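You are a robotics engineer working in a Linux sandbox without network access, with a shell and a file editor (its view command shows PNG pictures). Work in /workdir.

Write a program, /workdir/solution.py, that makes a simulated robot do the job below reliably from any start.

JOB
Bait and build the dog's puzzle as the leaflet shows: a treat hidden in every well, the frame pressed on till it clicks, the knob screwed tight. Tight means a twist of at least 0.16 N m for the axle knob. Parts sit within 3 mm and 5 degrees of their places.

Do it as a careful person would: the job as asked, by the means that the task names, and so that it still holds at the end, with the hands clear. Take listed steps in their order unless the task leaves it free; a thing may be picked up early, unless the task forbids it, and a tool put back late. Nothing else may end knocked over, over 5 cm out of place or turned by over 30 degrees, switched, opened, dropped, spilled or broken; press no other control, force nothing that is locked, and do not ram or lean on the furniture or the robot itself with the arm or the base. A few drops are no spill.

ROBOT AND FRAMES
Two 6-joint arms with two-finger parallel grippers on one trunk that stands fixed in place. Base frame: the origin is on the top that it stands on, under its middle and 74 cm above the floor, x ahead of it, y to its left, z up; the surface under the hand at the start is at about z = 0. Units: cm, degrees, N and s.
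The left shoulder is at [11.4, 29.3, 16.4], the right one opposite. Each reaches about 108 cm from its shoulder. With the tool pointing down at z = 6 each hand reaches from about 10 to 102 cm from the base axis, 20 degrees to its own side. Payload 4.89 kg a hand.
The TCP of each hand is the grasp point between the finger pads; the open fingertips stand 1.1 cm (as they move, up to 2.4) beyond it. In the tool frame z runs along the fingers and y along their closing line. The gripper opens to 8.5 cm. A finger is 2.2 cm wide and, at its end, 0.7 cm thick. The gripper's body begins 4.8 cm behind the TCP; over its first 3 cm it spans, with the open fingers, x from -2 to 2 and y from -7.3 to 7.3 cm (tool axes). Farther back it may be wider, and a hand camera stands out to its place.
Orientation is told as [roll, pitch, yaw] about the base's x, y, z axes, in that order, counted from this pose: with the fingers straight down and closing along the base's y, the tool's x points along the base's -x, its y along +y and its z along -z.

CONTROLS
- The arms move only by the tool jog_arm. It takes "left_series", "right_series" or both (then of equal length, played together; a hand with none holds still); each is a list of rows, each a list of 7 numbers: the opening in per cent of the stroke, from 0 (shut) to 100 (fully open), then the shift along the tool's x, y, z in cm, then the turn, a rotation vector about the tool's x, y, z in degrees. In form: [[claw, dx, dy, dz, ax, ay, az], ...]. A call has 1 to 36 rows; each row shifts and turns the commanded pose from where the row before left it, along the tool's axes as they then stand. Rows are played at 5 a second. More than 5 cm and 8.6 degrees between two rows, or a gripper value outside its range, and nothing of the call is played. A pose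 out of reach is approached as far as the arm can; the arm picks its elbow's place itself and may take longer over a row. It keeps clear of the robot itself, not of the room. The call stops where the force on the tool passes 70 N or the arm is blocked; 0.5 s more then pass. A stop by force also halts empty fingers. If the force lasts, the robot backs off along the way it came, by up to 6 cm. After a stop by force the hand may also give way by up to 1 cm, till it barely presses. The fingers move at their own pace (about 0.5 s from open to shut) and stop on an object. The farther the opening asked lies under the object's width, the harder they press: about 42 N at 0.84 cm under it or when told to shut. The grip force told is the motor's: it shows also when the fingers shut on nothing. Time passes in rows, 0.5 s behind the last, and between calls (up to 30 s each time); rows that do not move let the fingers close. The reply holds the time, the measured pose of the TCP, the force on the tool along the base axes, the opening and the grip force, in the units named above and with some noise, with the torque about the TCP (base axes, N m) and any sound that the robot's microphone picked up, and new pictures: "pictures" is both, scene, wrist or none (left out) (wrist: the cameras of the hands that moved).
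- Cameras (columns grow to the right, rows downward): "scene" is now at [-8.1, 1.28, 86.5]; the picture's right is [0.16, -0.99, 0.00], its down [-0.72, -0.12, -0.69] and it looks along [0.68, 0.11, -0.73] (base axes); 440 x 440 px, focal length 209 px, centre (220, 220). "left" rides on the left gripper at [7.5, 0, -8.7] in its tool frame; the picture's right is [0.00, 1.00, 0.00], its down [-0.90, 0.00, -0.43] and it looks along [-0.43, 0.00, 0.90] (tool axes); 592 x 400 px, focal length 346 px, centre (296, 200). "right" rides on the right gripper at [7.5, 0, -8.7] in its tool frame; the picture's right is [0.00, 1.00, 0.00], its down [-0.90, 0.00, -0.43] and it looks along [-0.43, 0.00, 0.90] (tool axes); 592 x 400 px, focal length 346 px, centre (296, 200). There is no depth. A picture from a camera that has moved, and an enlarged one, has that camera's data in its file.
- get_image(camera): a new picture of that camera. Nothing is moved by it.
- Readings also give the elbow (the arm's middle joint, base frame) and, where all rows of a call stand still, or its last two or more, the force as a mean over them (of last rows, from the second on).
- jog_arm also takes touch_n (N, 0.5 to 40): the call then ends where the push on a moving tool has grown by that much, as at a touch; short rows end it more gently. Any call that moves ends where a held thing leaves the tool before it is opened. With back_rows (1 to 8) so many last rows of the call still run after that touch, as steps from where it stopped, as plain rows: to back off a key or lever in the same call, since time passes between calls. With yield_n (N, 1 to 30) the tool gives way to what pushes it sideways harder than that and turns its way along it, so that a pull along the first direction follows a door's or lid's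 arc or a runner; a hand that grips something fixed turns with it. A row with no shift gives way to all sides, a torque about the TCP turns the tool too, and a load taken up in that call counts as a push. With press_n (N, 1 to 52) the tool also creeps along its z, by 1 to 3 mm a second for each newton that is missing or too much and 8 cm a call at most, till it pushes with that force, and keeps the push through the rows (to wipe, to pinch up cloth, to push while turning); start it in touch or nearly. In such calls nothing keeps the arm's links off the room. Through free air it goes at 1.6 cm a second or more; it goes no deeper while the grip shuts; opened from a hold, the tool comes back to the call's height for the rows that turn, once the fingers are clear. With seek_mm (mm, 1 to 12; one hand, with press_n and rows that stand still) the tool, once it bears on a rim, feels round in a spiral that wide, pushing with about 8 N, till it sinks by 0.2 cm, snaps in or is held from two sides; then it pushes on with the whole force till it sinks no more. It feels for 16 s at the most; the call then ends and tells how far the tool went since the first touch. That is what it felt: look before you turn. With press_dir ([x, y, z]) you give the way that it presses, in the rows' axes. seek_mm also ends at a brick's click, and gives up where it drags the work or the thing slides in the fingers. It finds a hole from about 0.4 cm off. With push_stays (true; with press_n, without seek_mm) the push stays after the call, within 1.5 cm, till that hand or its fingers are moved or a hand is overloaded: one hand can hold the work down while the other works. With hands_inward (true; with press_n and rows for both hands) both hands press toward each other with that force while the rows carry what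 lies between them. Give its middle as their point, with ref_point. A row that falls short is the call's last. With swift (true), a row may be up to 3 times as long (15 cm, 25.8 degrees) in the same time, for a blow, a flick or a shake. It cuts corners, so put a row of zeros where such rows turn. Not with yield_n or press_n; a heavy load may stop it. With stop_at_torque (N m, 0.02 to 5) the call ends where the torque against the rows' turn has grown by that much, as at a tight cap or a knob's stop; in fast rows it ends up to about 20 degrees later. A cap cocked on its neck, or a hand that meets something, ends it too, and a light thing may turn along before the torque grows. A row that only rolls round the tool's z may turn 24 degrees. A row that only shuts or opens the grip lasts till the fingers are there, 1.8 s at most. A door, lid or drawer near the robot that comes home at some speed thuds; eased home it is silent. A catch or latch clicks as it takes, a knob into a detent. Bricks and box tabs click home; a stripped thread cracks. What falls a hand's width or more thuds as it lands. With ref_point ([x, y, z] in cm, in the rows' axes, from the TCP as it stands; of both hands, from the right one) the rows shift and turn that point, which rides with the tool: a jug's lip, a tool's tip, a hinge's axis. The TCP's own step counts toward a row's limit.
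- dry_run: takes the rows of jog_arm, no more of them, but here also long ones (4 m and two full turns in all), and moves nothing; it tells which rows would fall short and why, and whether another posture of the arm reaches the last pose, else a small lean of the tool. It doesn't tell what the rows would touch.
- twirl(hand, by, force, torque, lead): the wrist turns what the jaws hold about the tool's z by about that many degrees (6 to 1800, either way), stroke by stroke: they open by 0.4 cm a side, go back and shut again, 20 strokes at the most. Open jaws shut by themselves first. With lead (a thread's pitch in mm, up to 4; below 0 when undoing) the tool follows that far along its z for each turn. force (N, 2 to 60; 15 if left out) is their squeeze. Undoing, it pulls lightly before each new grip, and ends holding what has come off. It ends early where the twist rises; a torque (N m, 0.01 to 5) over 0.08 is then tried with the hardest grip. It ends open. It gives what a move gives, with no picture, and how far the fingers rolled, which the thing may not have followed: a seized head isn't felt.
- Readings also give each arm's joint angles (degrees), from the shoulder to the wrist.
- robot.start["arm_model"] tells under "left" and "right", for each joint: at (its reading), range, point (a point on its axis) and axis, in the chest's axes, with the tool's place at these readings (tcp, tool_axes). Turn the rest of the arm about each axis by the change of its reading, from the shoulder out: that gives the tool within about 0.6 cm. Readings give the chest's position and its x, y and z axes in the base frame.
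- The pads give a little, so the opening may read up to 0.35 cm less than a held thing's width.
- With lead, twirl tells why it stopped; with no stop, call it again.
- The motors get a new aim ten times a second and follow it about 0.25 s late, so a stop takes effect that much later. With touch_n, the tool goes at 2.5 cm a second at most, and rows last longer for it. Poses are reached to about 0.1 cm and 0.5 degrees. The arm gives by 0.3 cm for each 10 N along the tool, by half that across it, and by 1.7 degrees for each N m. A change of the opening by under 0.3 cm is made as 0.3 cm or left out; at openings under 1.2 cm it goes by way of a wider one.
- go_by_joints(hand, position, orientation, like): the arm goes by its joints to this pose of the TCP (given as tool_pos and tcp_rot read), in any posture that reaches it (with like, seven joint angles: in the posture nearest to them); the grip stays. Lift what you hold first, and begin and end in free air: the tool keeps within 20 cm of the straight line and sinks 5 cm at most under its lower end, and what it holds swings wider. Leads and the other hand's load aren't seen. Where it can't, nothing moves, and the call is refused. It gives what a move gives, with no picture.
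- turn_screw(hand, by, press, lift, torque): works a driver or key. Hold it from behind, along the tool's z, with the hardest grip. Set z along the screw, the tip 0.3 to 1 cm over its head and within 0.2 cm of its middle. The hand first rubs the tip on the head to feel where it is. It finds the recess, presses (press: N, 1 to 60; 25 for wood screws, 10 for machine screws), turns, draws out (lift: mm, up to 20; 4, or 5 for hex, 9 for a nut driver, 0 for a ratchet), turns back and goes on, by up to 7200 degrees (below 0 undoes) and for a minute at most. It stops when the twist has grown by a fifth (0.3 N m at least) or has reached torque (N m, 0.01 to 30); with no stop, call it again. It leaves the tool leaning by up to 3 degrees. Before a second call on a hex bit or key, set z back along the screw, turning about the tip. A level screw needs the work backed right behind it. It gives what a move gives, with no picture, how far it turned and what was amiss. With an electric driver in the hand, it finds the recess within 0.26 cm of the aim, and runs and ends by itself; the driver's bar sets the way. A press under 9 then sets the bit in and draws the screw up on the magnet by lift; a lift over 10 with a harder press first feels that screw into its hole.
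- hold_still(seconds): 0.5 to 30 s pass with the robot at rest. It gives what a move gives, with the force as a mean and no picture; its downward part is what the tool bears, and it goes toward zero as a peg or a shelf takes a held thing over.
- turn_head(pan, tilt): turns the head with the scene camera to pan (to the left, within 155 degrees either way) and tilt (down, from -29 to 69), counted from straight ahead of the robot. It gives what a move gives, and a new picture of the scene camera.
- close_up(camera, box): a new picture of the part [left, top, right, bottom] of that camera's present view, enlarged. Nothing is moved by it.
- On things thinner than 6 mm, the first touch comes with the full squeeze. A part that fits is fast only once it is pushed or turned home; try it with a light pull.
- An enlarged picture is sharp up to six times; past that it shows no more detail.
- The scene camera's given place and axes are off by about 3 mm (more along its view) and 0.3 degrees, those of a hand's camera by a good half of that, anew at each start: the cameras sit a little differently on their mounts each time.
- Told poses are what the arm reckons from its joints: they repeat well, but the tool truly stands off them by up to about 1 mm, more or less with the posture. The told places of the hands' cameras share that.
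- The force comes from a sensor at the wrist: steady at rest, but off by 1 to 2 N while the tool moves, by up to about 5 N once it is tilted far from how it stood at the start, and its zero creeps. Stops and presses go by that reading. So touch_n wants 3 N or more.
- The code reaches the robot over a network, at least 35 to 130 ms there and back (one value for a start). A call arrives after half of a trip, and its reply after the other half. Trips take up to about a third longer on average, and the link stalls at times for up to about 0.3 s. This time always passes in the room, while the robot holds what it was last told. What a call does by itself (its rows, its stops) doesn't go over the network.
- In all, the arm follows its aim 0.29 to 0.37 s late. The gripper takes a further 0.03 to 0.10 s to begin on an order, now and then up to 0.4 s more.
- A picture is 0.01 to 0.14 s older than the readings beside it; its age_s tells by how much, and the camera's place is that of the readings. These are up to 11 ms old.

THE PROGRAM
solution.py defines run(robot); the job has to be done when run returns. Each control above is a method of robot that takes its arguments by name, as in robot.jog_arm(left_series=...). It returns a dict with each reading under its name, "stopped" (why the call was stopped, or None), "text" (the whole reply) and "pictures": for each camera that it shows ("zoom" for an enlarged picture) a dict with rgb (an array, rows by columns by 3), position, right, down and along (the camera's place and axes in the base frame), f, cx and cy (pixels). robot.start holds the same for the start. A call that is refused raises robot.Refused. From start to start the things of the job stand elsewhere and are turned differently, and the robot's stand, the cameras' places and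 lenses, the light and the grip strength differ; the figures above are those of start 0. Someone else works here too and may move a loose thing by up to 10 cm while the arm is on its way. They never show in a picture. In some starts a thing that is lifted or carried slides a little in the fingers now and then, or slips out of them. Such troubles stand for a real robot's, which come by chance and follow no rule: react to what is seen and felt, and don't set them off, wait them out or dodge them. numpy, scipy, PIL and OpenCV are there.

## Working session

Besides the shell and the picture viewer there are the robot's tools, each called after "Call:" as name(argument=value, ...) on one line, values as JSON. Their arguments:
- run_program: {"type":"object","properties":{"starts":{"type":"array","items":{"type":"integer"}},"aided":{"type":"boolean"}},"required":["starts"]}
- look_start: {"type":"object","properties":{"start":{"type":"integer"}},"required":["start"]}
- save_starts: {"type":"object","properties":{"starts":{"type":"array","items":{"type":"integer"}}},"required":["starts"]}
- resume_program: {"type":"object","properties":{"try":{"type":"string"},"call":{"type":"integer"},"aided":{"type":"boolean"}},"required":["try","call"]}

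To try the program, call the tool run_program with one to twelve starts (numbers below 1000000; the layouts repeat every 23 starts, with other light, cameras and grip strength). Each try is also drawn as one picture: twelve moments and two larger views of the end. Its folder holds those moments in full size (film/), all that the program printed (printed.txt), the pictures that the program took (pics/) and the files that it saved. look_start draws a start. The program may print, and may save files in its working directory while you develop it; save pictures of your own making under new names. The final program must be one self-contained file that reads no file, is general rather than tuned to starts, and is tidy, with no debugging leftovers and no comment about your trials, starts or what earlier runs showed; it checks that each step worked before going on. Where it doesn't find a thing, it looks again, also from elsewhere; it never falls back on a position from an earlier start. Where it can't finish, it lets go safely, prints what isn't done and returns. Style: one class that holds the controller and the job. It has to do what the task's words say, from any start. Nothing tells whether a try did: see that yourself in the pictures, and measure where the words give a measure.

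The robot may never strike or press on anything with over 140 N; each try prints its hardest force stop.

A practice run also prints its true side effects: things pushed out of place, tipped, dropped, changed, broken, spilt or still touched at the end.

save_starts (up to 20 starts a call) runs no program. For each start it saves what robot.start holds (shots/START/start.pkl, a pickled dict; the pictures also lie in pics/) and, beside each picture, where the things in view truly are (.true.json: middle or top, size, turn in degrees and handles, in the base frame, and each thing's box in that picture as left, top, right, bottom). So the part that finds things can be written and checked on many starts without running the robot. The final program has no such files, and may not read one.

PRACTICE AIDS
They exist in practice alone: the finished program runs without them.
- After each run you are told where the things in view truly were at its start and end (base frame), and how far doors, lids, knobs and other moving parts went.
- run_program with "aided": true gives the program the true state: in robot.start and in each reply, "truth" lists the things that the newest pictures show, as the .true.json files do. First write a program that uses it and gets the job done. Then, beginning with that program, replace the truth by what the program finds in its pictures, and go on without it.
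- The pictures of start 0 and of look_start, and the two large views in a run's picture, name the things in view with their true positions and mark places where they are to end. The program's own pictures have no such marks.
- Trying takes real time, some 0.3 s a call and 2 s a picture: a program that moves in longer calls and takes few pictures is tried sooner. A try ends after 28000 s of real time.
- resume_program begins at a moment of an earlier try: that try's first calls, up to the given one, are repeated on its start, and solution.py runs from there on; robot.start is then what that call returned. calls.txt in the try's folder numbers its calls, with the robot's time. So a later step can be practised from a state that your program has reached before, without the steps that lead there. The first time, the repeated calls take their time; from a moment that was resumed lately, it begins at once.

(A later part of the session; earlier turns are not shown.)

```bash
cd /workdir && cat src/c_vision.py src/d_find.py
```

```text
    # ------------------------------------------------------------------ pictures

    @staticmethod
    def project(view, points):
        seen = carry(view["to_camera"], points)
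        return view["centre"] + view["f"] * seen[..., :2] / np.maximum(seen[..., 2:], 0.5)

    @staticmethod
    def sample(image, pixels):
        maps = (pixels.reshape(len(pixels), -1, 2) - 0.5).astype(np.float32)
        values = cv2.remap(image, maps, None, cv2.INTER_LINEAR)
        return values.reshape(pixels.shape[:-1] + image.shape[2:])

    def paint(self, mask, view, points, value):
        hull = cv2.convexHull(self.project(view, points).astype(np.float32))
        cv2.fillConvexPoly(mask, np.round(hull - 0.5).astype(np.int32), value)

    def develop(self, picture, camera):
        """A view: the picture's redness, yellowness and brightness, and its true camera pose."""
        told = shift(*picture["position"])
        told[:3, :3] = np.c_[picture["right"], picture["down"], picture["along"]]
        pose = told @ self.mount[camera]
        light = np.log(cv2.GaussianBlur(picture["rgb"].astype(np.float32), (0, 0), 0.8) + 8)
        red, green, blue = np.moveaxis(light - self.grey[camera], -1, 0).astype(np.float32)
        view = {"told": told, "pose": pose, "to_camera": inverse(pose),
                "f": picture["f"], "centre": np.array([picture["cx"], picture["cy"]]),
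                "colour": np.dstack([red - green, green - blue, green])}
        free = np.zeros(green.shape, np.float32)
        free[1:-1, 1:-1] = 1
        view["carrier"] = np.eye(4) if camera == "scene" else self.tool(camera)
        if camera != "scene":
            for middle, half in self.finger_boxes(self.now[camera + "_width"] + 0.1):
                self.paint(free, view, carry(view["carrier"], middle + (half + 0.1) * CORNERS), 0)
        view["free"] = cv2.erode(free, np.ones((5, 5)))
        return view

    def look(self, camera=None):
        camera = camera or self.hand
        self.rest()
        picture = self.robot.get_image(camera=camera)["pictures"][camera]
        self.wide[camera] = self.develop(picture, camera)
        return self.wide[camera]

    def zoom(self, kind, pose, margin, camera=None):
        """An enlarged view of a part and a margin around it."""
        camera = camera or self.hand
        self.rest()
        wide = self.wide[camera]
        if camera != "scene":
            pose = wide["carrier"] @ inverse(self.tool()) @ pose
        points = carry(pose, np.vstack(PIECES[kind]))[:, None] + 0.7 * margin * CORNERS
        pixels = self.project(wide, points.reshape(-1, 3))
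        low = np.clip(pixels.min(0), 0, 2 * wide["centre"] - 40)
        high = np.clip(pixels.max(0), low + 40, 2 * wide["centre"])
        reply = self.robot.close_up(camera=camera, box=[int(edge) for edge in (*low, *high)])
        return self.develop(reply["pictures"]["zoom"], camera)

    def without(self, view, parts):
        """The view with these parts blanked out."""
        free = view["free"].copy()
        for part in parts:
            for piece in MASKS[part.kind]:
                points = (piece[:, None] + 0.12 * CORNERS).reshape(-1, 3)
                self.paint(free, view, carry(part.pose, points), 0)
        return dict(view, free=free)

    def balance(self, view, camera):
        """Takes the mat as the grey by which this camera's colours are judged."""
        grid = np.array(list(product(range(-15, 16), range(-42, 43), [0])), float)
        pixels = self.project(view, carry(self.mat, grid[np.abs(grid[:, 1]) > 17]))
        seen = self.sample(view["free"], pixels) > 0.5
        red, yellow, bright = np.median(self.sample(view["colour"], pixels)[seen], axis=0)
        self.grey[camera] = self.grey[camera] + bright + [red, 0, -yellow]
        view["colour"] -= np.float32([red, yellow, bright])

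    @staticmethod
    def likeness(kind, colour):
        """How much each colour is that of the part, from 0 to 1."""
        red, yellow, bright = np.moveaxis(colour, -1, 0)

        def ramp(value, none, full):
            return np.clip((value - none) / (full - none), 0, 1)

        if kind == "treat":
            return (ramp(red + yellow, 0.6, 1.0) * ramp(red - 0.3 * yellow, 0.0, 0.08)
                    * ramp(red - 0.8 * yellow, 0.06, -0.02))
        if kind == "slider":
            return ramp(red, 0.0, 0.14) * ramp(yellow, -0.08, -0.28)
        if kind == "cone":
            return ramp(red, 0.0, -0.12) * ramp(yellow, -0.05, -0.2)
        if kind == "frame":
            return ramp(red, -0.08, -0.25) * ramp(np.abs(yellow) + 0.45 * red, 0.05, -0.03)
        if kind == "lid":
            return ramp(red, -0.04, -0.18) * ramp(yellow + 0.45 * red, -0.03, 0.07)
        if kind == "yellow cup":
            return ramp(yellow - 2.2 * red, 0.15, 0.35) * ramp(red, -0.15, -0.08)
        if kind == "orange cup":
            return (ramp(red - 0.28 * yellow + 0.19 * bright, 0.18, 0.31)
                    * ramp(yellow - 0.25 * red, 0.03, 0.1))
        if kind == "pin":
            return ramp(red - 1.6 * np.abs(yellow), 0.15, 0.35)
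        plain = ramp(np.abs(red) + np.abs(yellow), 0.42, 0.25)
        if kind == "knob":
            return plain * ramp(bright, 0.35, -0.9)
        return plain * ramp(bright, 0.1, 0.5) * ramp(yellow, 0.35, 0.08)

    def has_colour(self, part, view):
        """Whether the view shows the part's colour in its place; black and white tell nothing."""
        pixels = self.project(view, carry(part.pose, SKINS[part.kind]))
        seen = self.sample(view["free"], pixels)
        like = self.likeness(part.kind, self.sample(view["colour"], pixels))
        return part.kind in PLAIN or (like * seen).sum() > 0.2 * seen.sum()

    # ------------------------------------------------------------------ outlines

    def edges(self, kind, pose, view):
        """Points on the part's visible edges: (places, picture normals, is on the outline)."""
        loops = []
        for piece in PIECES[kind]:
            points = carry(pose, piece)
            pixels = self.project(view, points)
            order = cv2.convexHull(pixels.astype(np.float32), returnPoints=False)[:, 0]
            loops.append((points[order], pixels[order]))
        outlines = len(loops)
        tops = [points[:, 2].max() for points in PIECES[kind] + RIMS.get(kind, [])]
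        sight = view["pose"][:3, 3] - pose[:3, 3]
        if sight @ pose[:3, 2] > 0.3 * np.linalg.norm(sight):
            rims = [carry(pose, rim) for rim in RIMS.get(kind, [])]
            loops += [(rim, self.project(view, rim)) for rim in rims]
        sides = []
        for points, pixels in loops:
            run = np.r_[pixels[1:], pixels[:1]] - pixels
            length = np.hypot(*run.T) + 1e-9
            sides.append((length, run[:, ::-1] * [1, -1] / length[:, None]))
        spacing = max(sum(length.sum() for length, _ in sides) / 240, 2.0)
        found = []
        for index, ((points, _), (length, normals)) in enumerate(zip(loops, sides)):
            along = np.interp(np.arange(0, length.sum(), spacing), np.r_[0, length.cumsum()],
                              np.arange(len(length) + 1))
            side, share = along.astype(int) % len(length), (along % 1)[:, None]
            places = points[side] * (1 - share) + points[(side + 1) % len(points)] * share
            pixels, shown = self.project(view, places), np.ones(len(places), bool)
            for other in range(outlines):
                if other != index and (index < outlines or tops[other] > tops[index] + 0.4):
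                    walls = sides[other][1]
                    shown &= (pixels @ walls.T - (loops[other][1] * walls).sum(1)).max(1) > 1
            found.append((places[shown], normals[side][shown],
                          np.full(shown.sum(), index < outlines)))
        return [np.concatenate(column) for column in zip(*found)]

    def match(self, kind, pose, view, reach):
        """Looks across each edge, up to `reach` cm, for the edge in the picture.

        Gives the edge points, their normals, how far off the picture's edges are (pixels)
        and how distinct they are (0 to 1).
        """
        places, normals, outer = self.edges(kind, pose, view)
        pixels = self.project(view, places)
        span = max(reach * view["f"] / np.linalg.norm(places.mean(0) - view["pose"][:3, 3]), 2.5)
        seen = self.sample(view["free"], pixels) > 0.5
        if seen.sum() < 8:
            return places[:0], normals[:0], np.zeros(0), np.zeros(0)
        places, normals, outer, pixels = places[seen], normals[seen], outer[seen], pixels[seen]
        step = max(span / 12, 1.0)
        count = int(span / step) + 2
        offsets = np.arange(-count, count + 1) * step
        line = pixels[:, None] + offsets[None, :, None] * normals[:, None]
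        aside = (normals[:, ::-1] * [1.5, -1.5])[:, None]
        colour = sum(self.sample(view["colour"], line + k * aside) for k in (-1, 0, 1)) / 3
        change = colour[:, 2:] - colour[:, :-2]
        strength = np.linalg.norm(change * [1, 1, 0.6], axis=-1)
        if kind in KINDS and kind not in PLAIN:
            like = self.likeness(kind, colour)
            leaving = np.clip(like[:, :-2] - like[:, 2:], -0.1, 0.3)
            strength *= np.where(outer[:, None], 0.5 + 5 * leaving, 1)
        free = self.sample(view["free"], line) > 0.5
        strength *= free[:, 2:] & free[:, :-2]
        before, here, after = strength[:, :-2], strength[:, 1:-1], strength[:, 2:]
        nearness = np.exp(-(offsets[2:-2] / span) ** 2)
        merit = ((here >= before) & (here > after)) * np.sqrt(here) * nearness
        best = np.arange(len(places)), merit.argmax(1)
        before, here, after = before[best], here[best], after[best]
        peak = np.clip((after - before) / np.maximum(4 * here - 2 * (before + after), 1e-6), -1, 1)
        distinct = (merit[best] > 0) * here ** 2 / (here ** 2 + 0.04 ** 2)
        return places, normals, offsets[2:-2][best[1]] + peak * step, distinct

    def fit(self, kind, guess, views, slack, reaches=(0.8, 0.5, 0.3, 0.2, 0.12, 0.08, 0.05),
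            axes=np.eye(3)):
        """Moves a guessed pose till the part's edges lie on those in the views.

        `slack` is how far the guess may be off: three shifts and three turns along `axes`.
        """
        pose, moved = guess, np.zeros(6)
        slack = np.r_[slack[:3], np.radians(slack[3:])]
        for reach in reaches:
            middle = self.middle(kind, pose)
            normal, pull = np.eye(6), -moved
            for view in views:
                places, normals, off, weight = self.match(kind, pose, view, reach)
                seen = carry(view["to_camera"], places)
                way = np.c_[normals, -(normals * seen[:, :2]).sum(1) / seen[:, 2]]
                way = way @ view["pose"][:3, :3].T
                rows = np.c_[way @ axes, np.cross(places - middle, way) @ axes] * slack
                pixel = seen[:, 2] / view["f"]
                spread = np.maximum(0.4 * reach, 0.7 * pixel)
                weight = weight / (spread ** 2 + (off * pixel) ** 2) / 4
                normal += rows.T @ (rows * weight[:, None])
                pull += rows.T @ (off * pixel * weight)
            step = np.linalg.solve(normal, pull)
            moved += step
            step = step * slack
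            pose = shift(*axes @ step[:3]) @ turned_about(pose, middle, np.degrees(axes @ step[3:]))
        return pose

    def agreement(self, kind, pose, views):
        """The share of the part's edges that the views show where this pose has them."""
        shares = []
        for view in views:
            places, _, off, distinct = self.match(kind, pose, view, 0.1)
            if not len(places):
                return 0.0
            scale = view["f"] / np.linalg.norm(places.mean(0) - view["pose"][:3, 3])
            shares.append(np.mean(distinct * np.exp(-(off / max(0.045 * scale, 1.3)) ** 2)))
        return float(np.mean(shares))

    def best_fit(self, kind, guesses, views, slack, axes=np.eye(3)):
        """The best of the fits from several guesses and from poses scattered around the best."""
        def rated(guess, reaches):
            pose = self.fit(kind, guess, views, slack, reaches, axes)
            lowest = carry(pose, np.vstack(PIECES[kind]))[:, 2].min()
            return Part(kind, pose, self.agreement(kind, pose, views) + min(lowest + 0.3, 0))

        fine = (0.3, 0.2, 0.2, 0.12, 0.12, 0.08, 0.05)
        rough = sorted((rated(guess, (1.2, 0.8, 0.5, 0.3, 0.2)) for guess in guesses), key=SCORE)
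        best = max((rated(part.pose, fine) for part in rough[-5:]), key=SCORE)
        scatter = np.where(np.greater(slack, [0.5] * 3 + [5] * 3), np.minimum(slack, ANYHOW), 0)
        for step in np.random.default_rng(0).normal(0, 0.4, (8 * (scatter > 0).sum(), 6)) * scatter:
            guess = turned_about(best.pose, self.middle(kind, best.pose), axes @ step[3:])
            other = rated(shift(*axes @ step[:3]) @ guess, (0.8, 0.5) + fine)
            if other.score > best.score + 0.02:
                best = other
        return best

    @staticmethod
    def middle(kind, pose):
        return carry(pose, UP * PIECES[kind][0][:, 2].max() / 2)

    # ------------------------------------------------------------------ the work place

    def find_base(self):
        """Finds the light base on its dark mat with the head's camera."""
        for head in (None, (0, 55), (25, 55), (-25, 55)):
            if head:
                self.call("turn_head", pan=head[0], tilt=head[1])
            view = self.look("scene")
            grid = np.dstack(np.meshgrid(np.arange(20.0, 85), np.arange(-42.0, 43), BASE_TOP))
            red, yellow, bright = np.moveaxis(
                self.sample(view["colour"], self.project(view, grid)), -1, 0)
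            light = bright - np.abs(red) - np.abs(yellow)
            contrast = cv2.blur(light, (19, 29)) - cv2.blur(light, (25, 35))
            place = grid[np.unravel_index(contrast.argmax(), contrast.shape)]
            guesses = [shift(*place) @ turn(z=yaw) for yaw in range(-15, 16, 5)]
            _, base, agreement = self.best_fit(
                "base", guesses, [self.zoom("base", shift(*place), 6, "scene")], (3, 3, 0, 0, 0, 9))
            if agreement > 0.5:
                self.base, self.mat = base, base @ shift(3, 0, MAT_TOP - BASE_TOP)
                return
        raise Unfinished("the puzzle's base isn't in sight")

    def find_easel(self):
        """Measures the leaflet's easel, which stands between the robot and the mat."""
        x = self.mat[0, 3] - MAT_HALF[0] - 6
        view = self.zoom("easel", shift(x, 6), 14, "scene")
        guesses = [shift(x + dx, y) @ turn(z=yaw)
                   for dx, y, yaw in product((-4, -2, 0, 2, 4), range(-4, 21, 2), (-7, 0, 7))]
        _, self.easel, agreement = self.best_fit("easel", guesses, [view], (5, 5, 0, 0, 0, 10))
        if agreement < 0.2:
            raise Unfinished("the leaflet's easel isn't in sight")

    def calibrate(self):
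        """Finds how the hand's camera sits on its mount, from several views of the base."""
        views = []
        for y, z, yaw in ((-8, 19, 0), (0, 18, -80), (0, 11, 0), (0, 18, 80), (8, 19, 0)):
            side = SIDE[self.hand]
            self.travel(self.base @ shift(0, -y * side, z) @ turn(z=yaw) @ FINGERS_DOWN)
            views.append(self.look())
        for _ in range(3):
            sightings = []
            for view in views:
                view["pose"] = view["told"] @ self.mount[self.hand]
                view["to_camera"] = inverse(view["pose"])
                pose = self.fit("base", self.base, [view], (1, 1, 0.3, 0.3, 0.3, 2))
                places, normals, off, weight = self.match("base", pose, view, 0.1)
                sightings.append((view, carry(inverse(pose), places), normals, weight,
                                  (self.project(view, places) * normals).sum(1) + off))

            def unpack(values):
                return (shift(*values[:3]) @ turn(*values[3:6]),
                        self.base @ shift(*values[6:8]) @ turn(z=values[8]))

            def misses(values):
                mount, base = unpack(values)
                found = [2 * values[:6]]
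                for view, places, normals, weight, seen in sightings:
                    moved = dict(view, to_camera=inverse(view["told"] @ mount))
                    pixels = self.project(moved, carry(base, places))
                    found.append(weight * ((pixels * normals).sum(1) - seen))
                return np.concatenate(found)

            best = least_squares(misses, np.zeros(9), loss="cauchy", f_scale=0.5)
            self.mount[self.hand], self.base = unpack(best.x)
        if self.agreement("base", self.base, views) < 0.5:
            raise Unfinished("the hand's camera doesn't show the base where it should be")

    def follow_base(self):
        """Measures the base anew from where the hand is now."""
        hidden = [part for part in self.built() if part.kind not in ("treat", "rail")]
        if self.load:
            hidden.append(Part(self.load.kind, self.tool() @ self.load.in_hand))
        views = [self.without(self.look(), hidden)]
        base = self.fit("base", self.base, views, (0.5, 0.5, 0.05, 0.05, 0.05, 1),
                        (0.4, 0.25, 0.15, 0.1, 0.05))
        if self.agreement("base", base, views) < 0.3:
            guesses = [self.base @ shift(*step) for step in product(range(-10, 11, 2), repeat=2)]
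            _, base, agreement = self.best_fit("base", guesses, views, FLAT)
            if agreement < 0.3:
                raise Setback("the base isn't where it was")
        self.base = base

    def built(self):
        return [Part(part.kind, self.base @ part.pose) for part in self.placed]

    def ground(self, points):
        """The height of what lies under each point."""
        on_mat, on_base = (carry(inverse(pose), points)[..., :2] for pose in (self.mat, self.base))
        return np.select([(np.abs(on_base) < BASE_HALF).all(-1),
                          (np.abs(on_mat) < MAT_HALF).all(-1), on_mat[..., 1] < IRONING_BOARD_Y],
                         [BASE_TOP, MAT_TOP, IRONING_BOARD_TOP], 0.0)

    # ------------------------------------------------------------------ loose parts

    @staticmethod
    def stamps(kind, yaw):
        """Weights, at three to the cm, for the part's footprint and for a band around it."""
        outline = carry(turn(z=yaw), np.vstack(PIECES[kind]))
        half = int(3 * np.abs(outline[:, :2]).max()) + 4
        inside = np.zeros((2 * half + 1,) * 2, np.uint8)
        holes = [carry(turn(z=yaw), RIMS[kind][0])] if kind in ("frame", "ring") else []
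        for points, value in zip([outline] + holes, (1, 0)):
            corners = cv2.convexHull(np.round(16 * (2.8 * points[:, :2] + half)).astype(np.int32))
            cv2.fillConvexPoly(inside, corners, value, shift=4)
        around = cv2.dilate(inside, cv2.getStructuringElement(cv2.MORPH_ELLIPSE, (7, 7))) - inside
        return inside / inside.sum(), around / around.sum()

    def roundness(self, kind, view, grid):
        """How fully each point of the grid is circled by sharp edges of the part's size."""
        def colour(offset):
            return self.sample(view["colour"], self.project(view, carry(self.mat, grid + offset)))

        slope = (colour([0.1, 0, 0]) - colour([-0.1, 0, 0])
                 + 1j * (colour([0, 0.1, 0]) - colour([0, -0.1, 0])))
        grain = (slope ** 2).sum(-1) / ((np.abs(slope) ** 2).sum(-1) + 0.15 ** 2)
        offsets = (np.arange(-6, 7) + 1j * np.arange(-6, 7)[:, None]) / 3
        band = np.abs(np.abs(offsets) - KINDS[kind].width / 2 + 0.1) < 0.35
        shares = []
        for way in (1, 1j, -1, -1j):
            arc = band & (np.abs(np.angle(offsets * way)) < 1.1)
            weights = arc * np.exp(2j * np.angle(offsets)) / arc.sum()
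            shares.append(cv2.filter2D(grain.real, -1, weights.real)
                          + cv2.filter2D(grain.imag, -1, weights.imag))
        return (np.mean(shares, axis=0) + np.min(shares, axis=0)) / 2

    def spots(self, kind, view):
        """Patches on the table with the part's colour and footprint, as roughly placed parts."""
        table = np.zeros_like(view["free"])
        self.paint(table, view, carry(self.mat, TABLE), 1)
        free = table * view["free"]
        grid = np.dstack(np.meshgrid(np.arange(-114, 78) / 3, np.arange(-192, 192) / 3,
                                     KINDS[kind].level))
        pixels = self.project(view, carry(self.mat, grid))
        like = self.sample(self.likeness(kind, view["colour"]) * free, pixels)
        seen = self.sample(free, pixels)
        yaws = range(0, KINDS[kind].symmetry, 45 if kind in PLAIN else ROUND)
        scores = []
        for yaw in yaws:
            inside, around = (
                cv2.filter2D(like, -1, stamp) / np.maximum(cv2.filter2D(seen, -1, stamp), least)
                for stamp, least in zip(self.stamps(kind, yaw), (0.8, 0.05)))
            scores.append(inside - around)
        best, turns = np.max(scores, axis=0), np.argmax(scores, axis=0)
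        if kind in PLAIN:
            best = 0.4 * best + self.roundness(kind, view, grid) * np.minimum(4 * inside, 1)
        found, least = [], 0.35 if kind == "treat" else 0.2
        while best.max() > least and len(found) < KINDS[kind].count + 3:
            at = np.unravel_index(best.argmax(), best.shape)
            pose = self.mat @ shift(*grid[at][:2]) @ turn(z=yaws[turns[at]])
            found.append(Part(kind, pose, best[at]))
            best[np.linalg.norm(grid - grid[at], axis=-1) < 0.85 * np.ptp(SKINS[kind][:, 0])] = 0
        return found

    def notice(self, view):
        """Brings the list of loose parts up to date with what the view shows."""
        for kind in KINDS:
            missing = KINDS[kind].count - sum(part.kind == kind for part in self.placed)
            hidden = [Part("easel", self.easel)]
            hidden += [part for part in self.built() if part.kind == kind]
            if kind in PLAIN or kind == "treat":
                hidden += [part for part in self.loose + self.built()
                           if part.kind in SWIVELS and part.score > 0.3]
            if self.holder is not None and kind != "pin":
                hidden.append(Part("holder", self.holder))
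            if kind in PLAIN and kind not in self.fallen:
                hidden.append(Part("base", self.base))
            found = self.spots(kind, self.without(view, hidden)) if missing else []
            found = [part for part in found
                     if not any(same_part(part, other) for other in self.mistaken)]
            kept = [part for part in self.loose if part.kind == kind and self.sample(
                view["free"], self.project(view, carry(part.pose, SKINS[kind]))).mean() < 0.9]
            known = []
            for part in sorted(found + kept, key=lambda part: -part.score):
                if all(apart(part.pose, other.pose) > 0.8 * np.ptp(SKINS[kind][:, 1])
                       for other in known):
                    known.append(part)
            self.loose = [part for part in self.loose if part.kind != kind] + known[:missing]
            if kind == "pin" and self.holder is None and known and known[0].score > 0.5:
                self.holder = known[0].pose

    def survey(self, stations=SURVEY):
        """Looks over this hand's half of the table from high up."""
        for x, y in stations:
            self.opening[self.hand] = FULL_OPENING
            self.travel(self.mat @ shift(x, y * SIDE[self.hand], 34) @ FINGERS_DOWN @ turn(y=12))
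            view = self.look()
            self.balance(view, self.hand)
            self.mat = self.fit("mat", self.mat, [view], (1, 1, 0, 0, 0, 1))
            self.notice(view)

    def hover(self, part, aside=0.0):
        """Brings the hand's camera over a part, or by so much to either side."""
        point, things = carry(part.pose, UP * KINDS[part.kind].level), self.obstacles()
        poses = [shift(*point) @ turn(z=yaw) @ shift(-1.5, side, height) @ FINGERS_DOWN
                 for height in (14, 18) for yaw in range(0, 360, 30) for side in {aside, -aside}]
        self.opening[self.hand] = FULL_OPENING
        poses.sort(key=lambda pose: self.strain(pose) + pose[2, 3] / 8
                   + self.crowding(pose, FULL_OPENING, things, 1.5))
        self.travel(next(filter(self.reaches, poses), poses[0]))

    def postures(self, part, view, tilts):
        """Ways in which a part may rest, by these tilts, where the view shows it."""
        anchor = UP * KINDS[part.kind].level
        point = carry(part.pose, anchor)
        sight = point - view["pose"][:3, 3]
        yaws = {ROUND: [0], 45: [0, 15, 30], 180: [0, 90],
                360: [-15, 15, 165, 195]}[KINDS[part.kind].symmetry]
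        for tilt, yaw in product(tilts, yaws):
            for way in range(0, 360, 360 if tilt == 0 else 90 if tilt < 80 else 30):
                pose = turned_about(part.pose @ turn(z=yaw), point,
                                    tilt * (self.mat @ turn(z=way))[:3, 0])
                for _ in range(2):
                    points = carry(pose, SKINS[part.kind] if tilt else [0 * UP])
                    sunk = (self.ground(points) - points[:, 2]).max()
                    pose = shift(*sight / sight[2] * sunk) @ pose
                yield pose

    def measure(self, part):
        """The exact pose of a part that was noticed from where the hand is now."""
        kind = part.kind
        views = [self.zoom(kind, part.pose, 2.0)]
        flat = self.best_fit(kind, self.postures(part, views[0], [0]), views, FLAT)
        even = np.ptp(self.ground(carry(flat.pose, 1.2 * SKINS[kind]))) == 0
        if flat.score > (0.6 if even else 0.75):
            return flat
        self.hover(part, aside=11)
        views.append(self.zoom(kind, part.pose, 2.5))
        flat = self.best_fit(kind, self.postures(part, views[0], [0]), views, FLAT)
        tilts = (0, 12) if np.ptp(SKINS[kind][:, 0]) > 6 else (0, 15, 35, 55, 95)
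        leaning = self.best_fit(kind, self.postures(part, views[0], tilts), views, ANYHOW)
        return leaning if leaning.score > flat.score + 0.1 else flat

    def trace(self, stray):
        """Searches for a part under the place where it was lost, whatever it may rest on."""
        kind, last, _ = stray
        drop = max(last[2, 3] - self.ground(last[:3, 3]), 0)
        halfway = Part(kind, shift(z=-drop / 2) @ last)
        views = []
        for aside in (0, 9):
            self.hover(halfway, aside)
            views.append(self.zoom(kind, halfway.pose, 3.5 + drop / 2))
        guesses = [shift(x, y, -z) @ last for x, y in product((-2, 0, 2), repeat=2)
                   for z in np.linspace(0, drop, int(drop) + 2)]
        part = self.best_fit(kind, guesses, views, ANYHOW)
        built_in = any(np.linalg.norm((other.pose - part.pose)[:3, 3]) < 0.8
                       for other in self.built() if other.kind == kind)
        if built_in or part.score < 0.45 or not self.has_colour(part, views[0]):
            return None
        self.loose = [other for other in self.loose if not same_part(other, part)]
        return part

    def locate(self, kind, around=None):
        """Finds a loose part of this kind, and leaves the nearer hand over it."""
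        def promise(part):
            return (min(part.score, 0.45)
                    - 0.1 * min(sum(same_part(part, other) for other in self.tried), 1)
                    - apart(part.pose, self.base if around is None else around) / 1000)

        if self.stray and self.stray.kind == kind:
            self.stray = self.trace(self.stray)
            if self.stray:
                return self.stray
        searches = [(hand, stations) for stations in (SURVEY, SECOND_SURVEY)
                    for hand in sorted(SIDE, key=lambda hand: hand != self.hand)]
        for _ in range(24):
            known = [part for part in self.loose if part.kind == kind]
            if not known:
                if not searches:
                    break
                hand, stations = searches.pop(0)
                self.use(hand)
                self.mistaken = [] if len(searches) == 1 else self.mistaken
                self.survey(stations)
                continue
            expected = max(known, key=promise)
            self.use("left" if expected.pose[1, 3] + 4 * SIDE[self.hand] > 0 else "right")
            self.hover(expected)
            self.notice(self.look())
            near = [part for part in self.loose if same_part(part, expected, 3)]
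            if near:
                seen = max(near, key=SCORE)
                part = self.measure(seen)
                self.loose = [other for other in self.loose if other is not seen]
                if part.score > 0.5:
                    return part
                self.mistaken.append(seen)
        raise Unfinished(f"no loose {kind} is in sight")
```

```bash
cd /workdir && cat src/e_plan.py src/f_job.py
```

```text
    # ------------------------------------------------------------------ room for the hand

    @staticmethod
    def fingertip(width):
        """How far the fingertips stand beyond the TCP at this opening."""
        return np.interp(width, (0, 1.55, 2.65, 4, 5.65, 7, 8.5),
                         (2.37, 2.41, 2.34, 2.2, 1.95, 1.61, 1.06))

    def finger_boxes(self, width):
        """The fingers as boxes in the tool's frame: (middle, half size)."""
        tip = self.fingertip(width)
        return [(np.array([0, side * (width + thick) / 2, tip - back]),
                 np.array([half_x, thick / 2, half_z]))
                for half_x, thick, back, half_z in ((1.1, 0.8, 0.5, 0.5), (1.1, 1.35, 2.4, 1.4),
                                                    (1.9, 3.1, 5.5, 1.7))
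                for side in (-1, 1)]

    def obstacles(self):
        parts = self.loose + self.built() + [Part("easel", self.easel)]
        if self.holder is not None:
            parts.append(Part("holder", self.holder))
        return np.vstack([carry(part.pose, SKINS[part.kind]) for part in parts])

    def gaps(self, pose, width, things):
        """How far the hand and its load stay from the things, and from the ground."""
        boxes = self.finger_boxes(width) + HAND_BOXES
        if self.load:
            points = carry(self.load.in_hand, SKINS[self.load.kind])
            boxes.append(((points.min(0) + points.max(0)) / 2, np.ptp(points, axis=0) / 2))
        middles, halves = (np.array(column)[:, None] for column in zip(*boxes))
        near = carry(inverse(pose), things)
        near = near[((near > (middles - halves).min(0) - 2)
                     & (near < (middles + halves).max(0) + 2)).all(1)]
        outside = np.maximum(np.abs(near - middles) - halves, 0)
        hand = carry(pose, (middles + halves * LATTICE)[:-1 if self.load else None]).reshape(-1, 3)
        if self.load:
            hand = np.r_[hand, carry(pose, points) + 0.1 * UP]
        return (np.sqrt((outside ** 2).sum(-1).min(initial=4.0)),
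                (hand[:, 2] - self.ground(hand)).min())

    def arm_gap(self, pose, easel):
        """How far the shoulder, the upper arm and the wrist stay from the easel."""
        side = SIDE[self.hand]
        root, wrist = np.array([6, 42 * side, 16.4]), carry(pose, -24.2 * UP)
        ahead = turn(z=self.heading(pose))[:3, 0]
        inward = side * np.cross(ahead, UP)
        link = side * np.cross(inward, pose[:3, 2])
        knuckle = wrist - 10 * link / np.linalg.norm(link)
        out, up = (knuckle - root) @ ahead, (knuckle - root)[2]
        span = np.hypot(out, up)
        lift = np.arctan2(up, out) + np.arccos(min((span ** 2 + 269.6) / (85 * span), 1))
        links = ((root, 16.5 * inward, 6.2), (knuckle, -14 * inward, 4.4),
                 (root + 13.8 * inward, 42.5 * (ahead * np.cos(lift) + UP * np.sin(lift)), 5.3))
        gaps = []
        for start, run, radius in links:
            points = carry(easel, SKINS["easel"]) - start
            share = np.clip(points @ run / (run @ run), 0, 1)
            gaps.append(np.linalg.norm(points - share[:, None] * run, axis=1).min() - radius)
        return min(gaps)

    def strain(self, pose):
        """How awkward a pose is for the wrist; about 1 for a quarter turn."""
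        stance = self.stance(pose)
        twist, lean = abs(stance[5] - self.heading(pose)), np.hypot(*stance[3:5])
        return (twist / 90) ** 2 + (lean / 20) ** 2 + 1000 * (twist > 163 or lean > 66)

    def crowding(self, pose, width, things, margin=0.5):
        """How much room a pose lacks: 0 with room to spare, 20 or more where it touches."""
        beside, below = self.gaps(pose, width, things)
        return (20 * max(1 - beside / margin, 0) + 200 * max(0.1 - below, 0)
                + 15 * max(1.2 - self.arm_gap(pose, self.easel), 0))

    def grips(self, kind):
        """Poses of the tool on a part, each with its lean against the part's axis."""
        shape = KINDS[kind]
        for lean, yaw in product(range(-30, 91, 10), range(0, 360, shape.grip_step)):
            side = np.sign(lean)
            lower_corner = shift(side * np.interp(abs(lean), (0, 45, 90), (1.1, 0, -0.55)), 0,
                                 shape.grip[1] - 0.15 * abs(np.sin(np.radians(lean))))
            yield lean, (shift(shape.grip[0]) @ turn(z=yaw) @ lower_corner @ turn(y=lean)
                         @ shift(-1.1 * side, 0, self.fingertip(shape.width)) @ FINGERS_DOWN)

    def plan_grip(self, part, seat):
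        """The best way to take a part for this seat: (the part's pose, grip, opening)."""
        shape, things = KINDS[part.kind], self.obstacles()
        poses = [part.pose]
        if shape.symmetry == ROUND:
            downhill = np.degrees(np.arctan2(part.pose[2, 1], part.pose[2, 0]))
            poses = [part.pose @ turn(z=downhill if tilt_of(part.pose) > 4 else -yaw_of(part.pose))]
        if part.kind in TWO_SIDED:
            poses.append(poses[0] @ shift(z=SKINS[part.kind][:, 2].max()) @ turn(y=180))
        options = []
        for pose, (lean, grip) in product(poses, self.grips(part.kind)):
            tool = pose @ grip
            cost = self.strain(tool) + 4 * (lean != 0) + (lean / 35) ** 2 + 25 * tool[2, 1] ** 2
            if shape.symmetry >= 180 or part.kind == "pin":
                cost += 2 * min(self.strain(self.base @ seat @ turn(z=yaw) @ grip)
                                for yaw in range(0, 360, shape.symmetry))
            options += [(cost + extra, pose, grip, shape.width + spare)
                        for spare, extra in ((1.5, 0), (0.7, 2))]
        best, least = None, 70
        for cost, pose, grip, opening in sorted(options, key=lambda option: option[0]):
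            if cost >= least:
                break
            cost += max(self.crowding(pose @ grip, opening, things),
                        self.crowding(pose @ grip, shape.width, things),
                        self.crowding(pose @ grip @ shift(z=-3.5), opening, things))
            if cost < least and self.reaches(*(pose @ grip @ shift(z=z) for z in (-4.5, 0.7))):
                best, least = (pose, grip, opening), cost
        if not best:
            raise Setback(f"there is no room to take the {part.kind}")
        return best

    def free_place(self):
        """A pose of the tool that stands its load on a clear part of the mat, close by.

        A load that is held crosswise is set on its edge, tilted so far that it tips flat.
        """
        kind, in_hand = self.load
        here, grip, things = self.tool() @ in_hand, inverse(in_hand), self.obstacles()
        lean = swing(UP, -grip[:3, 2])
        tipped = turn(*lean * (50 / max(np.linalg.norm(lean), 50) - 1))
        tipped = shift(z=-carry(tipped, SKINS[kind])[:, 2].min()) @ tipped

        def awkwardness(pose):
            return (self.strain(pose @ tipped @ grip)
                    + (kind in SWIVELS) * min(self.strain(pose @ FINGERS_DOWN), 4))

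        places = [self.mat @ shift(x, y) for x in range(-10, 15, 2) for y in range(-40, 41, 2)]
        places.sort(key=lambda at: apart(at, here) + 3 * max(-SIDE[self.hand] * at[1, 3], 0))
        for margin, place in product((2.0, 1.0), places):
            poses = [place @ turn(z=yaw) for yaw in range(0, 360, 30)]
            for pose in sorted(poses, key=awkwardness)[:7]:
                tool = pose @ tipped @ grip
                under = carry(pose, SKINS[kind][::7])[:, None] + margin * CORNERS
                if ((self.ground(under) == MAT_TOP).all()
                        and self.crowding(tool, KINDS[kind].width + 1.5, things, margin) < 1
                        and self.reaches(shift(z=3) @ tool, tool)):
                    return tool
        raise Unfinished(f"there is no room on the mat for the {kind}")

    # ------------------------------------------------------------------ handling

    def holding(self):
        """Whether something keeps the fingers apart."""
        return self.reading("finger_force") > 1.2 and self.reading("width") > 0.1

    def close_gently(self, width):
        """Shuts the fingers on a soft thing, a little tighter each time, till they just hold."""
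        for squeeze in np.arange(0.1, 0.42, 0.05):
            self.set_opening(width + 0.35)
            self.set_opening(width - squeeze)
            if self.reading("finger_force") > GENTLE_FORCE:
                return

    def pick(self, part, seat):
        """Takes a part and lifts it."""
        kind, shape = part.kind, KINDS[part.kind]
        try:
            pose, grip, self.opening[self.hand] = self.plan_grip(part, seat)
        finally:
            self.loose.append(part)
            self.tried.append(part)
        self.travel(pose @ grip @ shift(z=-3.5))
        views = [self.zoom(kind, pose, 1.5)]
        seen = self.fit(kind, pose, views, (1, 1, 0.02, 0.3, 0.3, 5 * (shape.symmetry > ROUND)))
        if self.agreement(kind, seen, views) < 0.35 or apart(seen, pose) > 0.7:
            raise Setback(f"the {kind} isn't where it was")
        self.move(seen @ grip @ shift(z=-3.0))
        self.move(seen @ grip, 0.4, touch_n=5)
        if (inverse(seen @ grip) @ self.tool())[2, 3] < -0.25:
            self.move(self.tool() @ shift(z=-4))
            raise Setback(f"something is in the way of the {kind}")
        if kind == "treat":
            self.close_gently(shape.width)
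        else:
            self.set_opening(shape.width - FIRM_SQUEEZE)
        if not self.holding() or self.reading("width") > shape.width + 0.35:
            self.let_go()
            raise Setback(f"the fingers have missed the {kind}")
        self.loose.pop()
        self.load, self.stray = Load(kind, inverse(self.tool()) @ seen), None
        if kind == "pin" and tilt_of(seen) < 10:
            self.holder = seen
        self.rise(3.0, 1.0)

    def let_go(self, spare=1.2):
        """Opens the fingers and draws them back."""
        self.load = None
        self.set_opening(min(self.reading("width") + spare, FULL_OPENING))
        self.move(self.tool() @ shift(z=-4.5), 1.5)

    def check_load(self):
        """Measures how the part sits in the fingers, in which it may have slid."""
        kind, in_hand = self.load
        self.rest()
        tool = self.tool()
        views = [self.zoom(kind, tool @ in_hand, 1.5)]
        spin = 6 * (KINDS[kind].symmetry > ROUND)
        pitch = 2 if kind in STUBBY else 10
        pose = self.fit(kind, tool @ in_hand, views, (0.5, 0.3, 0.05, 0.3, 2, spin),
                        axes=tool[:3, :3])
        seen = Part(kind, pose, self.agreement(kind, pose, views))
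        slid = self.best_fit(kind, [pose], views, (1, 0.3, 0.6, 0.1, pitch, spin), tool[:3, :3])
        if slid.score > seen.score + 0.1:
            seen = slid
        if seen.score < 0.3:
            raise Setback(f"the {kind} lies badly in the fingers")
        self.load = Load(kind, inverse(tool) @ seen.pose)

    def lay_down(self):
        """Stands the load on the mat, or the pin in its holder, to be taken afresh."""
        kind, in_hand = self.load
        tool = self.holder @ inverse(in_hand) if kind == "pin" else self.free_place()
        self.travel(shift(z=3) @ tool)
        self.move(tool, 0.25, touch_n=4)
        self.loose.append(Part(kind, tool @ in_hand))
        self.let_go()

    def empty_hand(self):
        """Puts down what is held, or notes where it has slipped out."""
        if self.load and self.holding():
            self.lay_down()
        elif self.load:
            self.stray = Part(self.load.kind, self.tool() @ self.load.in_hand)
            self.fallen.add(self.load.kind)
            self.let_go()

    def check_upright(self):
        """Only the pin has room to be set in with a leaning hand."""
        kind, in_hand = self.load
        if kind != "pin" and tilt_of(FINGERS_DOWN @ in_hand) > 7:
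            raise Setback(f"the {kind} is askew in the fingers")

    def insert(self, seat, entry, stop):
        """Lowers the load over its seat, from where it enters to where it is to be let go."""
        kind, things = self.load.kind, self.obstacles()

        def tool_at(place, height):
            return self.base @ shift(z=height - place[2, 3]) @ place @ inverse(self.load.in_hand)

        def awkwardness(place):
            tool = tool_at(place, stop)
            return self.strain(tool) + self.crowding(tool, KINDS[kind].width + 1.2, things)

        self.check_upright()
        seat = min((seat @ turn(z=yaw) for yaw in range(0, 360, KINDS[kind].symmetry)),
                   key=awkwardness)
        self.travel(tool_at(seat, entry + 1.5))
        for aside in ((0, 0), (0, 0.1), (-0.1, 0), (0, -0.1), (0.1, 0)):
            self.check_load()
            self.check_upright()
            self.follow_base()
            self.settle(shift(*aside) @ tool_at(seat, entry + 0.5))
            if self.sink_to(tool_at(seat, stop)[2, 3]):
                return
            self.rise(tool_at(seat, entry + 1.5)[2, 3] - self.tool()[2, 3], 0.6)
        raise Setback(f"the {kind} won't go into its place")

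    def sits(self, kind, seat):
        """Whether a picture shows the part in its seat; if so, it counts as built in."""
        self.placed.append(Part(kind, seat))
        found = False
        try:
            found = any(self.shows(kind, seat, aside) for aside in (0, 7))
        finally:
            if not found:
                self.placed.pop()
        return found

    def inspect(self, kind, seat, aside, play=(0,)):
        """Measures a part in its seat, or shifted from there along x by one of `play`."""
        self.hover(Part(kind, self.base @ seat), aside)
        self.follow_base()
        goal = self.base @ seat
        above = [part for part in self.built()
                 if part.kind in {"axle", "knob", "frame"} - {kind} and kind != "knob"]
        view = self.without(self.zoom(kind, goal, 1.5 + np.ptp(play)), above)
        seen = self.best_fit(kind, [goal @ shift(x) for x in play], [view], FLAT)
        sure = seen.score > (0.55 if kind in STUBBY else 0.45) and self.has_colour(seen, view)
        return seen.pose if sure else None

    def shows(self, kind, seat, aside):
        pose = self.inspect(kind, seat, aside)
        if pose is None:
            return False
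        miss = inverse(self.base @ seat) @ pose
        return (np.hypot(*miss[:2, 3]) < (0.5 if kind == "treat" else 0.3)
                and (KINDS[kind].symmetry < 180 or abs(yaw_of(miss)) < 4))

    def install(self, kind, seat, entry, stop=None, fasten=None):
        """Fetches a part and puts it into its seat; `entry` and `stop` are heights on the base."""
        if fasten or kind not in self.fallen or not self.sits(kind, seat):
            self.pick(self.locate(kind), seat)
            self.insert(seat, entry, seat[2, 3] if stop is None else stop)
            self.stray = Part(kind, self.tool() @ self.load.in_hand)
            if fasten:
                fasten()
            self.let_go()
            if not self.sits(kind, seat):
                self.fallen.add(kind)
                raise Setback(f"the {kind} doesn't sit in its place")
        self.stray = None

    def bait(self, well, rim, floor):
        self.install("treat", shift(*well, floor), rim, rim - 0.2)

    def press_frame(self):
        """Presses on the frame's two bars with the fingertips till it clicks."""
        self.let_go()
        self.set_opening(3.9)
        yaw = 180 * round(yaw_of(inverse(self.base) @ self.tool() @ FINGERS_DOWN) / 180)
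        for x, force in ((0, 35), (0, 52), (2.2, 52), (-2.2, 52)):
            top = (self.base @ shift(x, 0, RAIL_HEIGHT + 0.9 + self.fingertip(3.9))
                   @ turn(z=yaw) @ FINGERS_DOWN)
            self.move(shift(z=1.2) @ top)
            self.move(top, 0.2, touch_n=4)
            self.jog([np.eye(4)] * 15, press_n=force)
            self.rise(2.0, 0.5)
            if "snap" in self.sounds:
                return
        raise Setback("the frame doesn't click")

    def centre_slider(self, well):
        """Slides a slider back over its well if a falling part has knocked it along."""
        if not self.fallen:
            return
        inward = -np.sign(well[0])
        pose = self.inspect("slider", shift(*well), 0, play=inward * np.arange(0, 5, 1.5))
        if pose is None:
            raise Setback("a slider isn't in sight")
        goal = self.base @ shift(*well)
        if inward * (inverse(goal) @ pose)[0, 3] > 0.25:
            grip = (shift(z=1.9 + self.fingertip(1.6)) @ turn(z=-90 * SIDE[self.hand])
                    @ FINGERS_DOWN)
            self.opening[self.hand] = 3.0
            self.travel(shift(z=3) @ pose @ grip)
            self.move(pose @ grip, 0.4, touch_n=5)
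            self.set_opening(1.3)
            self.move(shift(*(goal - pose)[:2, 3]) @ self.tool(), 0.2, touch_n=6)
            self.let_go()
            raise Setback("a slider doesn't stay over its well")

    def screw_knob(self):
        """Screws the knob down till the twist tells that it is tight, and feels that it is down."""
        self.load = None
        axis = self.base @ shift(*AXLE)
        for _ in range(14):
            stopped = self.call("twirl", hand=self.hand, by=450, force=30, lead=THREAD_LEAD,
                                torque=TIGHTENING_TWIST)["stopped"]
            grip = shift(*(axis - self.tool())[:2, 3]) @ self.tool()
            self.opening[self.hand] = KINDS["knob"].width + 1.5
            if stopped and "twist" not in stopped:
                raise Setback("the knob doesn't take the thread")
            if stopped and "torque asked for" in stopped:
                if self.feel_height(axis @ shift(z=8.0)) < 0.3:
                    return
                self.set_opening(KINDS["knob"].width + 1.5)
                self.move(grip, 0.5, touch_n=5)
                self.call("twirl", hand=self.hand, by=-200, force=45, lead=-THREAD_LEAD)
            else:
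                self.move(grip)
        raise Unfinished("the knob doesn't get tight")

    def feel_height(self, top):
        """Touches a face with the shut fingers; tells how far it stands above the given one."""
        self.rise(4.5)
        self.set_opening(0.6)
        touch = shift(*(top - self.tool())[:3, 3] + self.fingertip(0.6) * UP) @ self.tool()
        self.move(shift(z=1.3) @ touch)
        self.move(shift(z=-0.3) @ touch, 0.1, touch_n=3)
        height = self.tool()[2, 3] - touch[2, 3]
        self.rise(1.5)
        return height

    def square_stack(self):
        """Pinches the cups and the lid into line, so that their pin holes meet."""
        self.opening[self.hand] = 7.5
        pinch = self.base @ shift(*SWIVEL_WELL, 1.2 + self.fingertip(4.8)) @ FINGERS_DOWN
        self.travel(shift(z=6) @ pinch)
        self.settle(shift(z=5) @ pinch)
        self.move(shift(z=-5) @ self.tool(), 0.5, touch_n=5)
        self.set_opening(4.5)
        self.let_go(2.5)

    def lock(self):
        self.square_stack()
        self.install("pin", shift(*PIN_HOLE, -1.0), 5.0)

    def slide_easel(self, goal):
        """Takes the easel by its top edge and slides it along the table."""
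        self.use("right")
        grip = (shift(-EASEL_LEAN, -9.5, EASEL_HEIGHT) @ turn(y=-30) @ shift(-0.2, 0, -0.3)
                @ turn(z=90) @ FINGERS_DOWN)
        self.opening[self.hand] = 6.0
        self.travel(self.easel @ grip @ shift(z=-6))
        self.move(self.easel @ grip, 0.5, touch_n=5)
        self.set_opening(0.0)
        self.move(goal @ inverse(self.easel) @ self.tool(), 0.8)
        self.let_go(5.0)
        self.travel(PARKED[self.hand])
        self.find_easel()
        if apart(self.easel, goal) > 2.5:
            raise Setback("the easel doesn't follow the hand")

    # ------------------------------------------------------------------ the job

    def make_room(self):
        """Slides the easel out of the sweep of the shoulders, after clearing its way."""
        x, y = self.easel[:2, 3]
        goal = shift(max(EASEL_CLEAR_X - x, 0), -y) @ self.easel

        def in_way(part):
            points = np.vstack([carry(inverse(easel) @ part.pose, SKINS[part.kind])
                                for easel in np.linspace(self.easel, goal, 9)[1:]])
            return (np.abs(points[:, :2] + [EASEL_DEPTH / 2, 0])
                    < [EASEL_DEPTH / 2 + 0.8, EASEL_HALF + 2]).all(1).any()

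        if abs(y) > 0.3 + (x - EASEL_CLEAR_X) / 2:
            for part in list(filter(in_way, self.loose)):
                self.pick(self.locate(part.kind, part.pose), shift())
                self.lay_down()
            self.slide_easel(goal)

    def find_work_place(self):
        self.find_base()
        for hand in ("left", "right"):
            self.hand = hand
            self.move(PARKED[hand])
        self.find_easel()
        self.easel_home = self.easel

    def explore(self, hand):
        self.use(hand)
        self.calibrate()
        self.survey()

    def tidy(self):
        """Takes the hands clear and puts the easel back."""
        if self.easel_home is not None:
            self.travel(PARKED[self.hand])
            if apart(self.easel, self.easel_home) > 1:
                self.slide_easel(self.easel_home)

    def steps(self):
        """The whole job: (what is to be done, method, arguments)."""
        yield "finding the work place", self.find_work_place, ()
        yield "finding the parts on the right", self.explore, ("right",)
        yield "making room for the left arm", self.make_room, ()
        yield "finding the parts on the left", self.explore, ("left",)
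        for well in CONE_WELLS:
            yield "a treat in a cone's well", self.bait, (well, 0.0, -1.4)
        for well in SLIDER_WELLS:
            yield "a treat in a slider's well", self.bait, (well, RAIL_HEIGHT, -1.4)
        yield "a treat in the well by the axle", self.bait, (SWIVEL_WELL, 0.0, -1.4)
        for well in SLIDER_WELLS:
            yield "a slider over its well", self.install, ("slider", shift(*well), RAIL_HEIGHT)
        yield "the frame", self.install, ("frame", shift(z=RAIL_HEIGHT), 1.5, 1.0, self.press_frame)
        for well in CONE_WELLS:
            yield "a cone over its well", self.install, ("cone", shift(*well, -0.7), 0.0)
        for kind, level in (("orange cup", 0.0), ("yellow cup", 2.0)):
            yield f"the {kind}", self.install, (kind, shift(*PIN_HOLE, level), AXLE_HEIGHT)
            yield f"a treat in the {kind}", self.bait, (SWIVEL_WELL, level + 2.0, level + 0.6)
        yield "the lid", self.install, ("lid", shift(*PIN_HOLE, 4.0), AXLE_HEIGHT)
        yield "the spacer ring", self.install, ("ring", shift(*AXLE, 5.0), AXLE_HEIGHT)
        yield ("the knob", self.install,
               ("knob", shift(*AXLE, 5.8), AXLE_HEIGHT, 6.7, self.screw_knob))
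        yield "the lock pin", self.lock, ()
        for well in SLIDER_WELLS:
            yield "a last check of a slider", self.centre_slider, (well,)

    def persist(self, method, arguments):
        """Repeats a step, with an empty hand each time, till it gets through."""
        for attempt in range(1, ATTEMPTS + 1):
            try:
                self.empty_hand()
                return method(*arguments)
            except (Setback, self.robot.Refused):
                if attempt == ATTEMPTS:
                    raise

    def work_through(self, steps):
        for done, (_, method, arguments) in enumerate(steps):
            try:
                self.persist(method, arguments)
            except (Unfinished, self.robot.Refused) as reason:
                left = "; ".join(step[0] for step in steps[done:])
                print(f"Stopped: {reason}. Not done: {left}.")
                return

    def build(self):
        self.work_through(list(self.steps()))
        self.work_through([("tidying up", self.tidy, ())])


def run(robot):
    PuzzleBuilder(robot).build()
```

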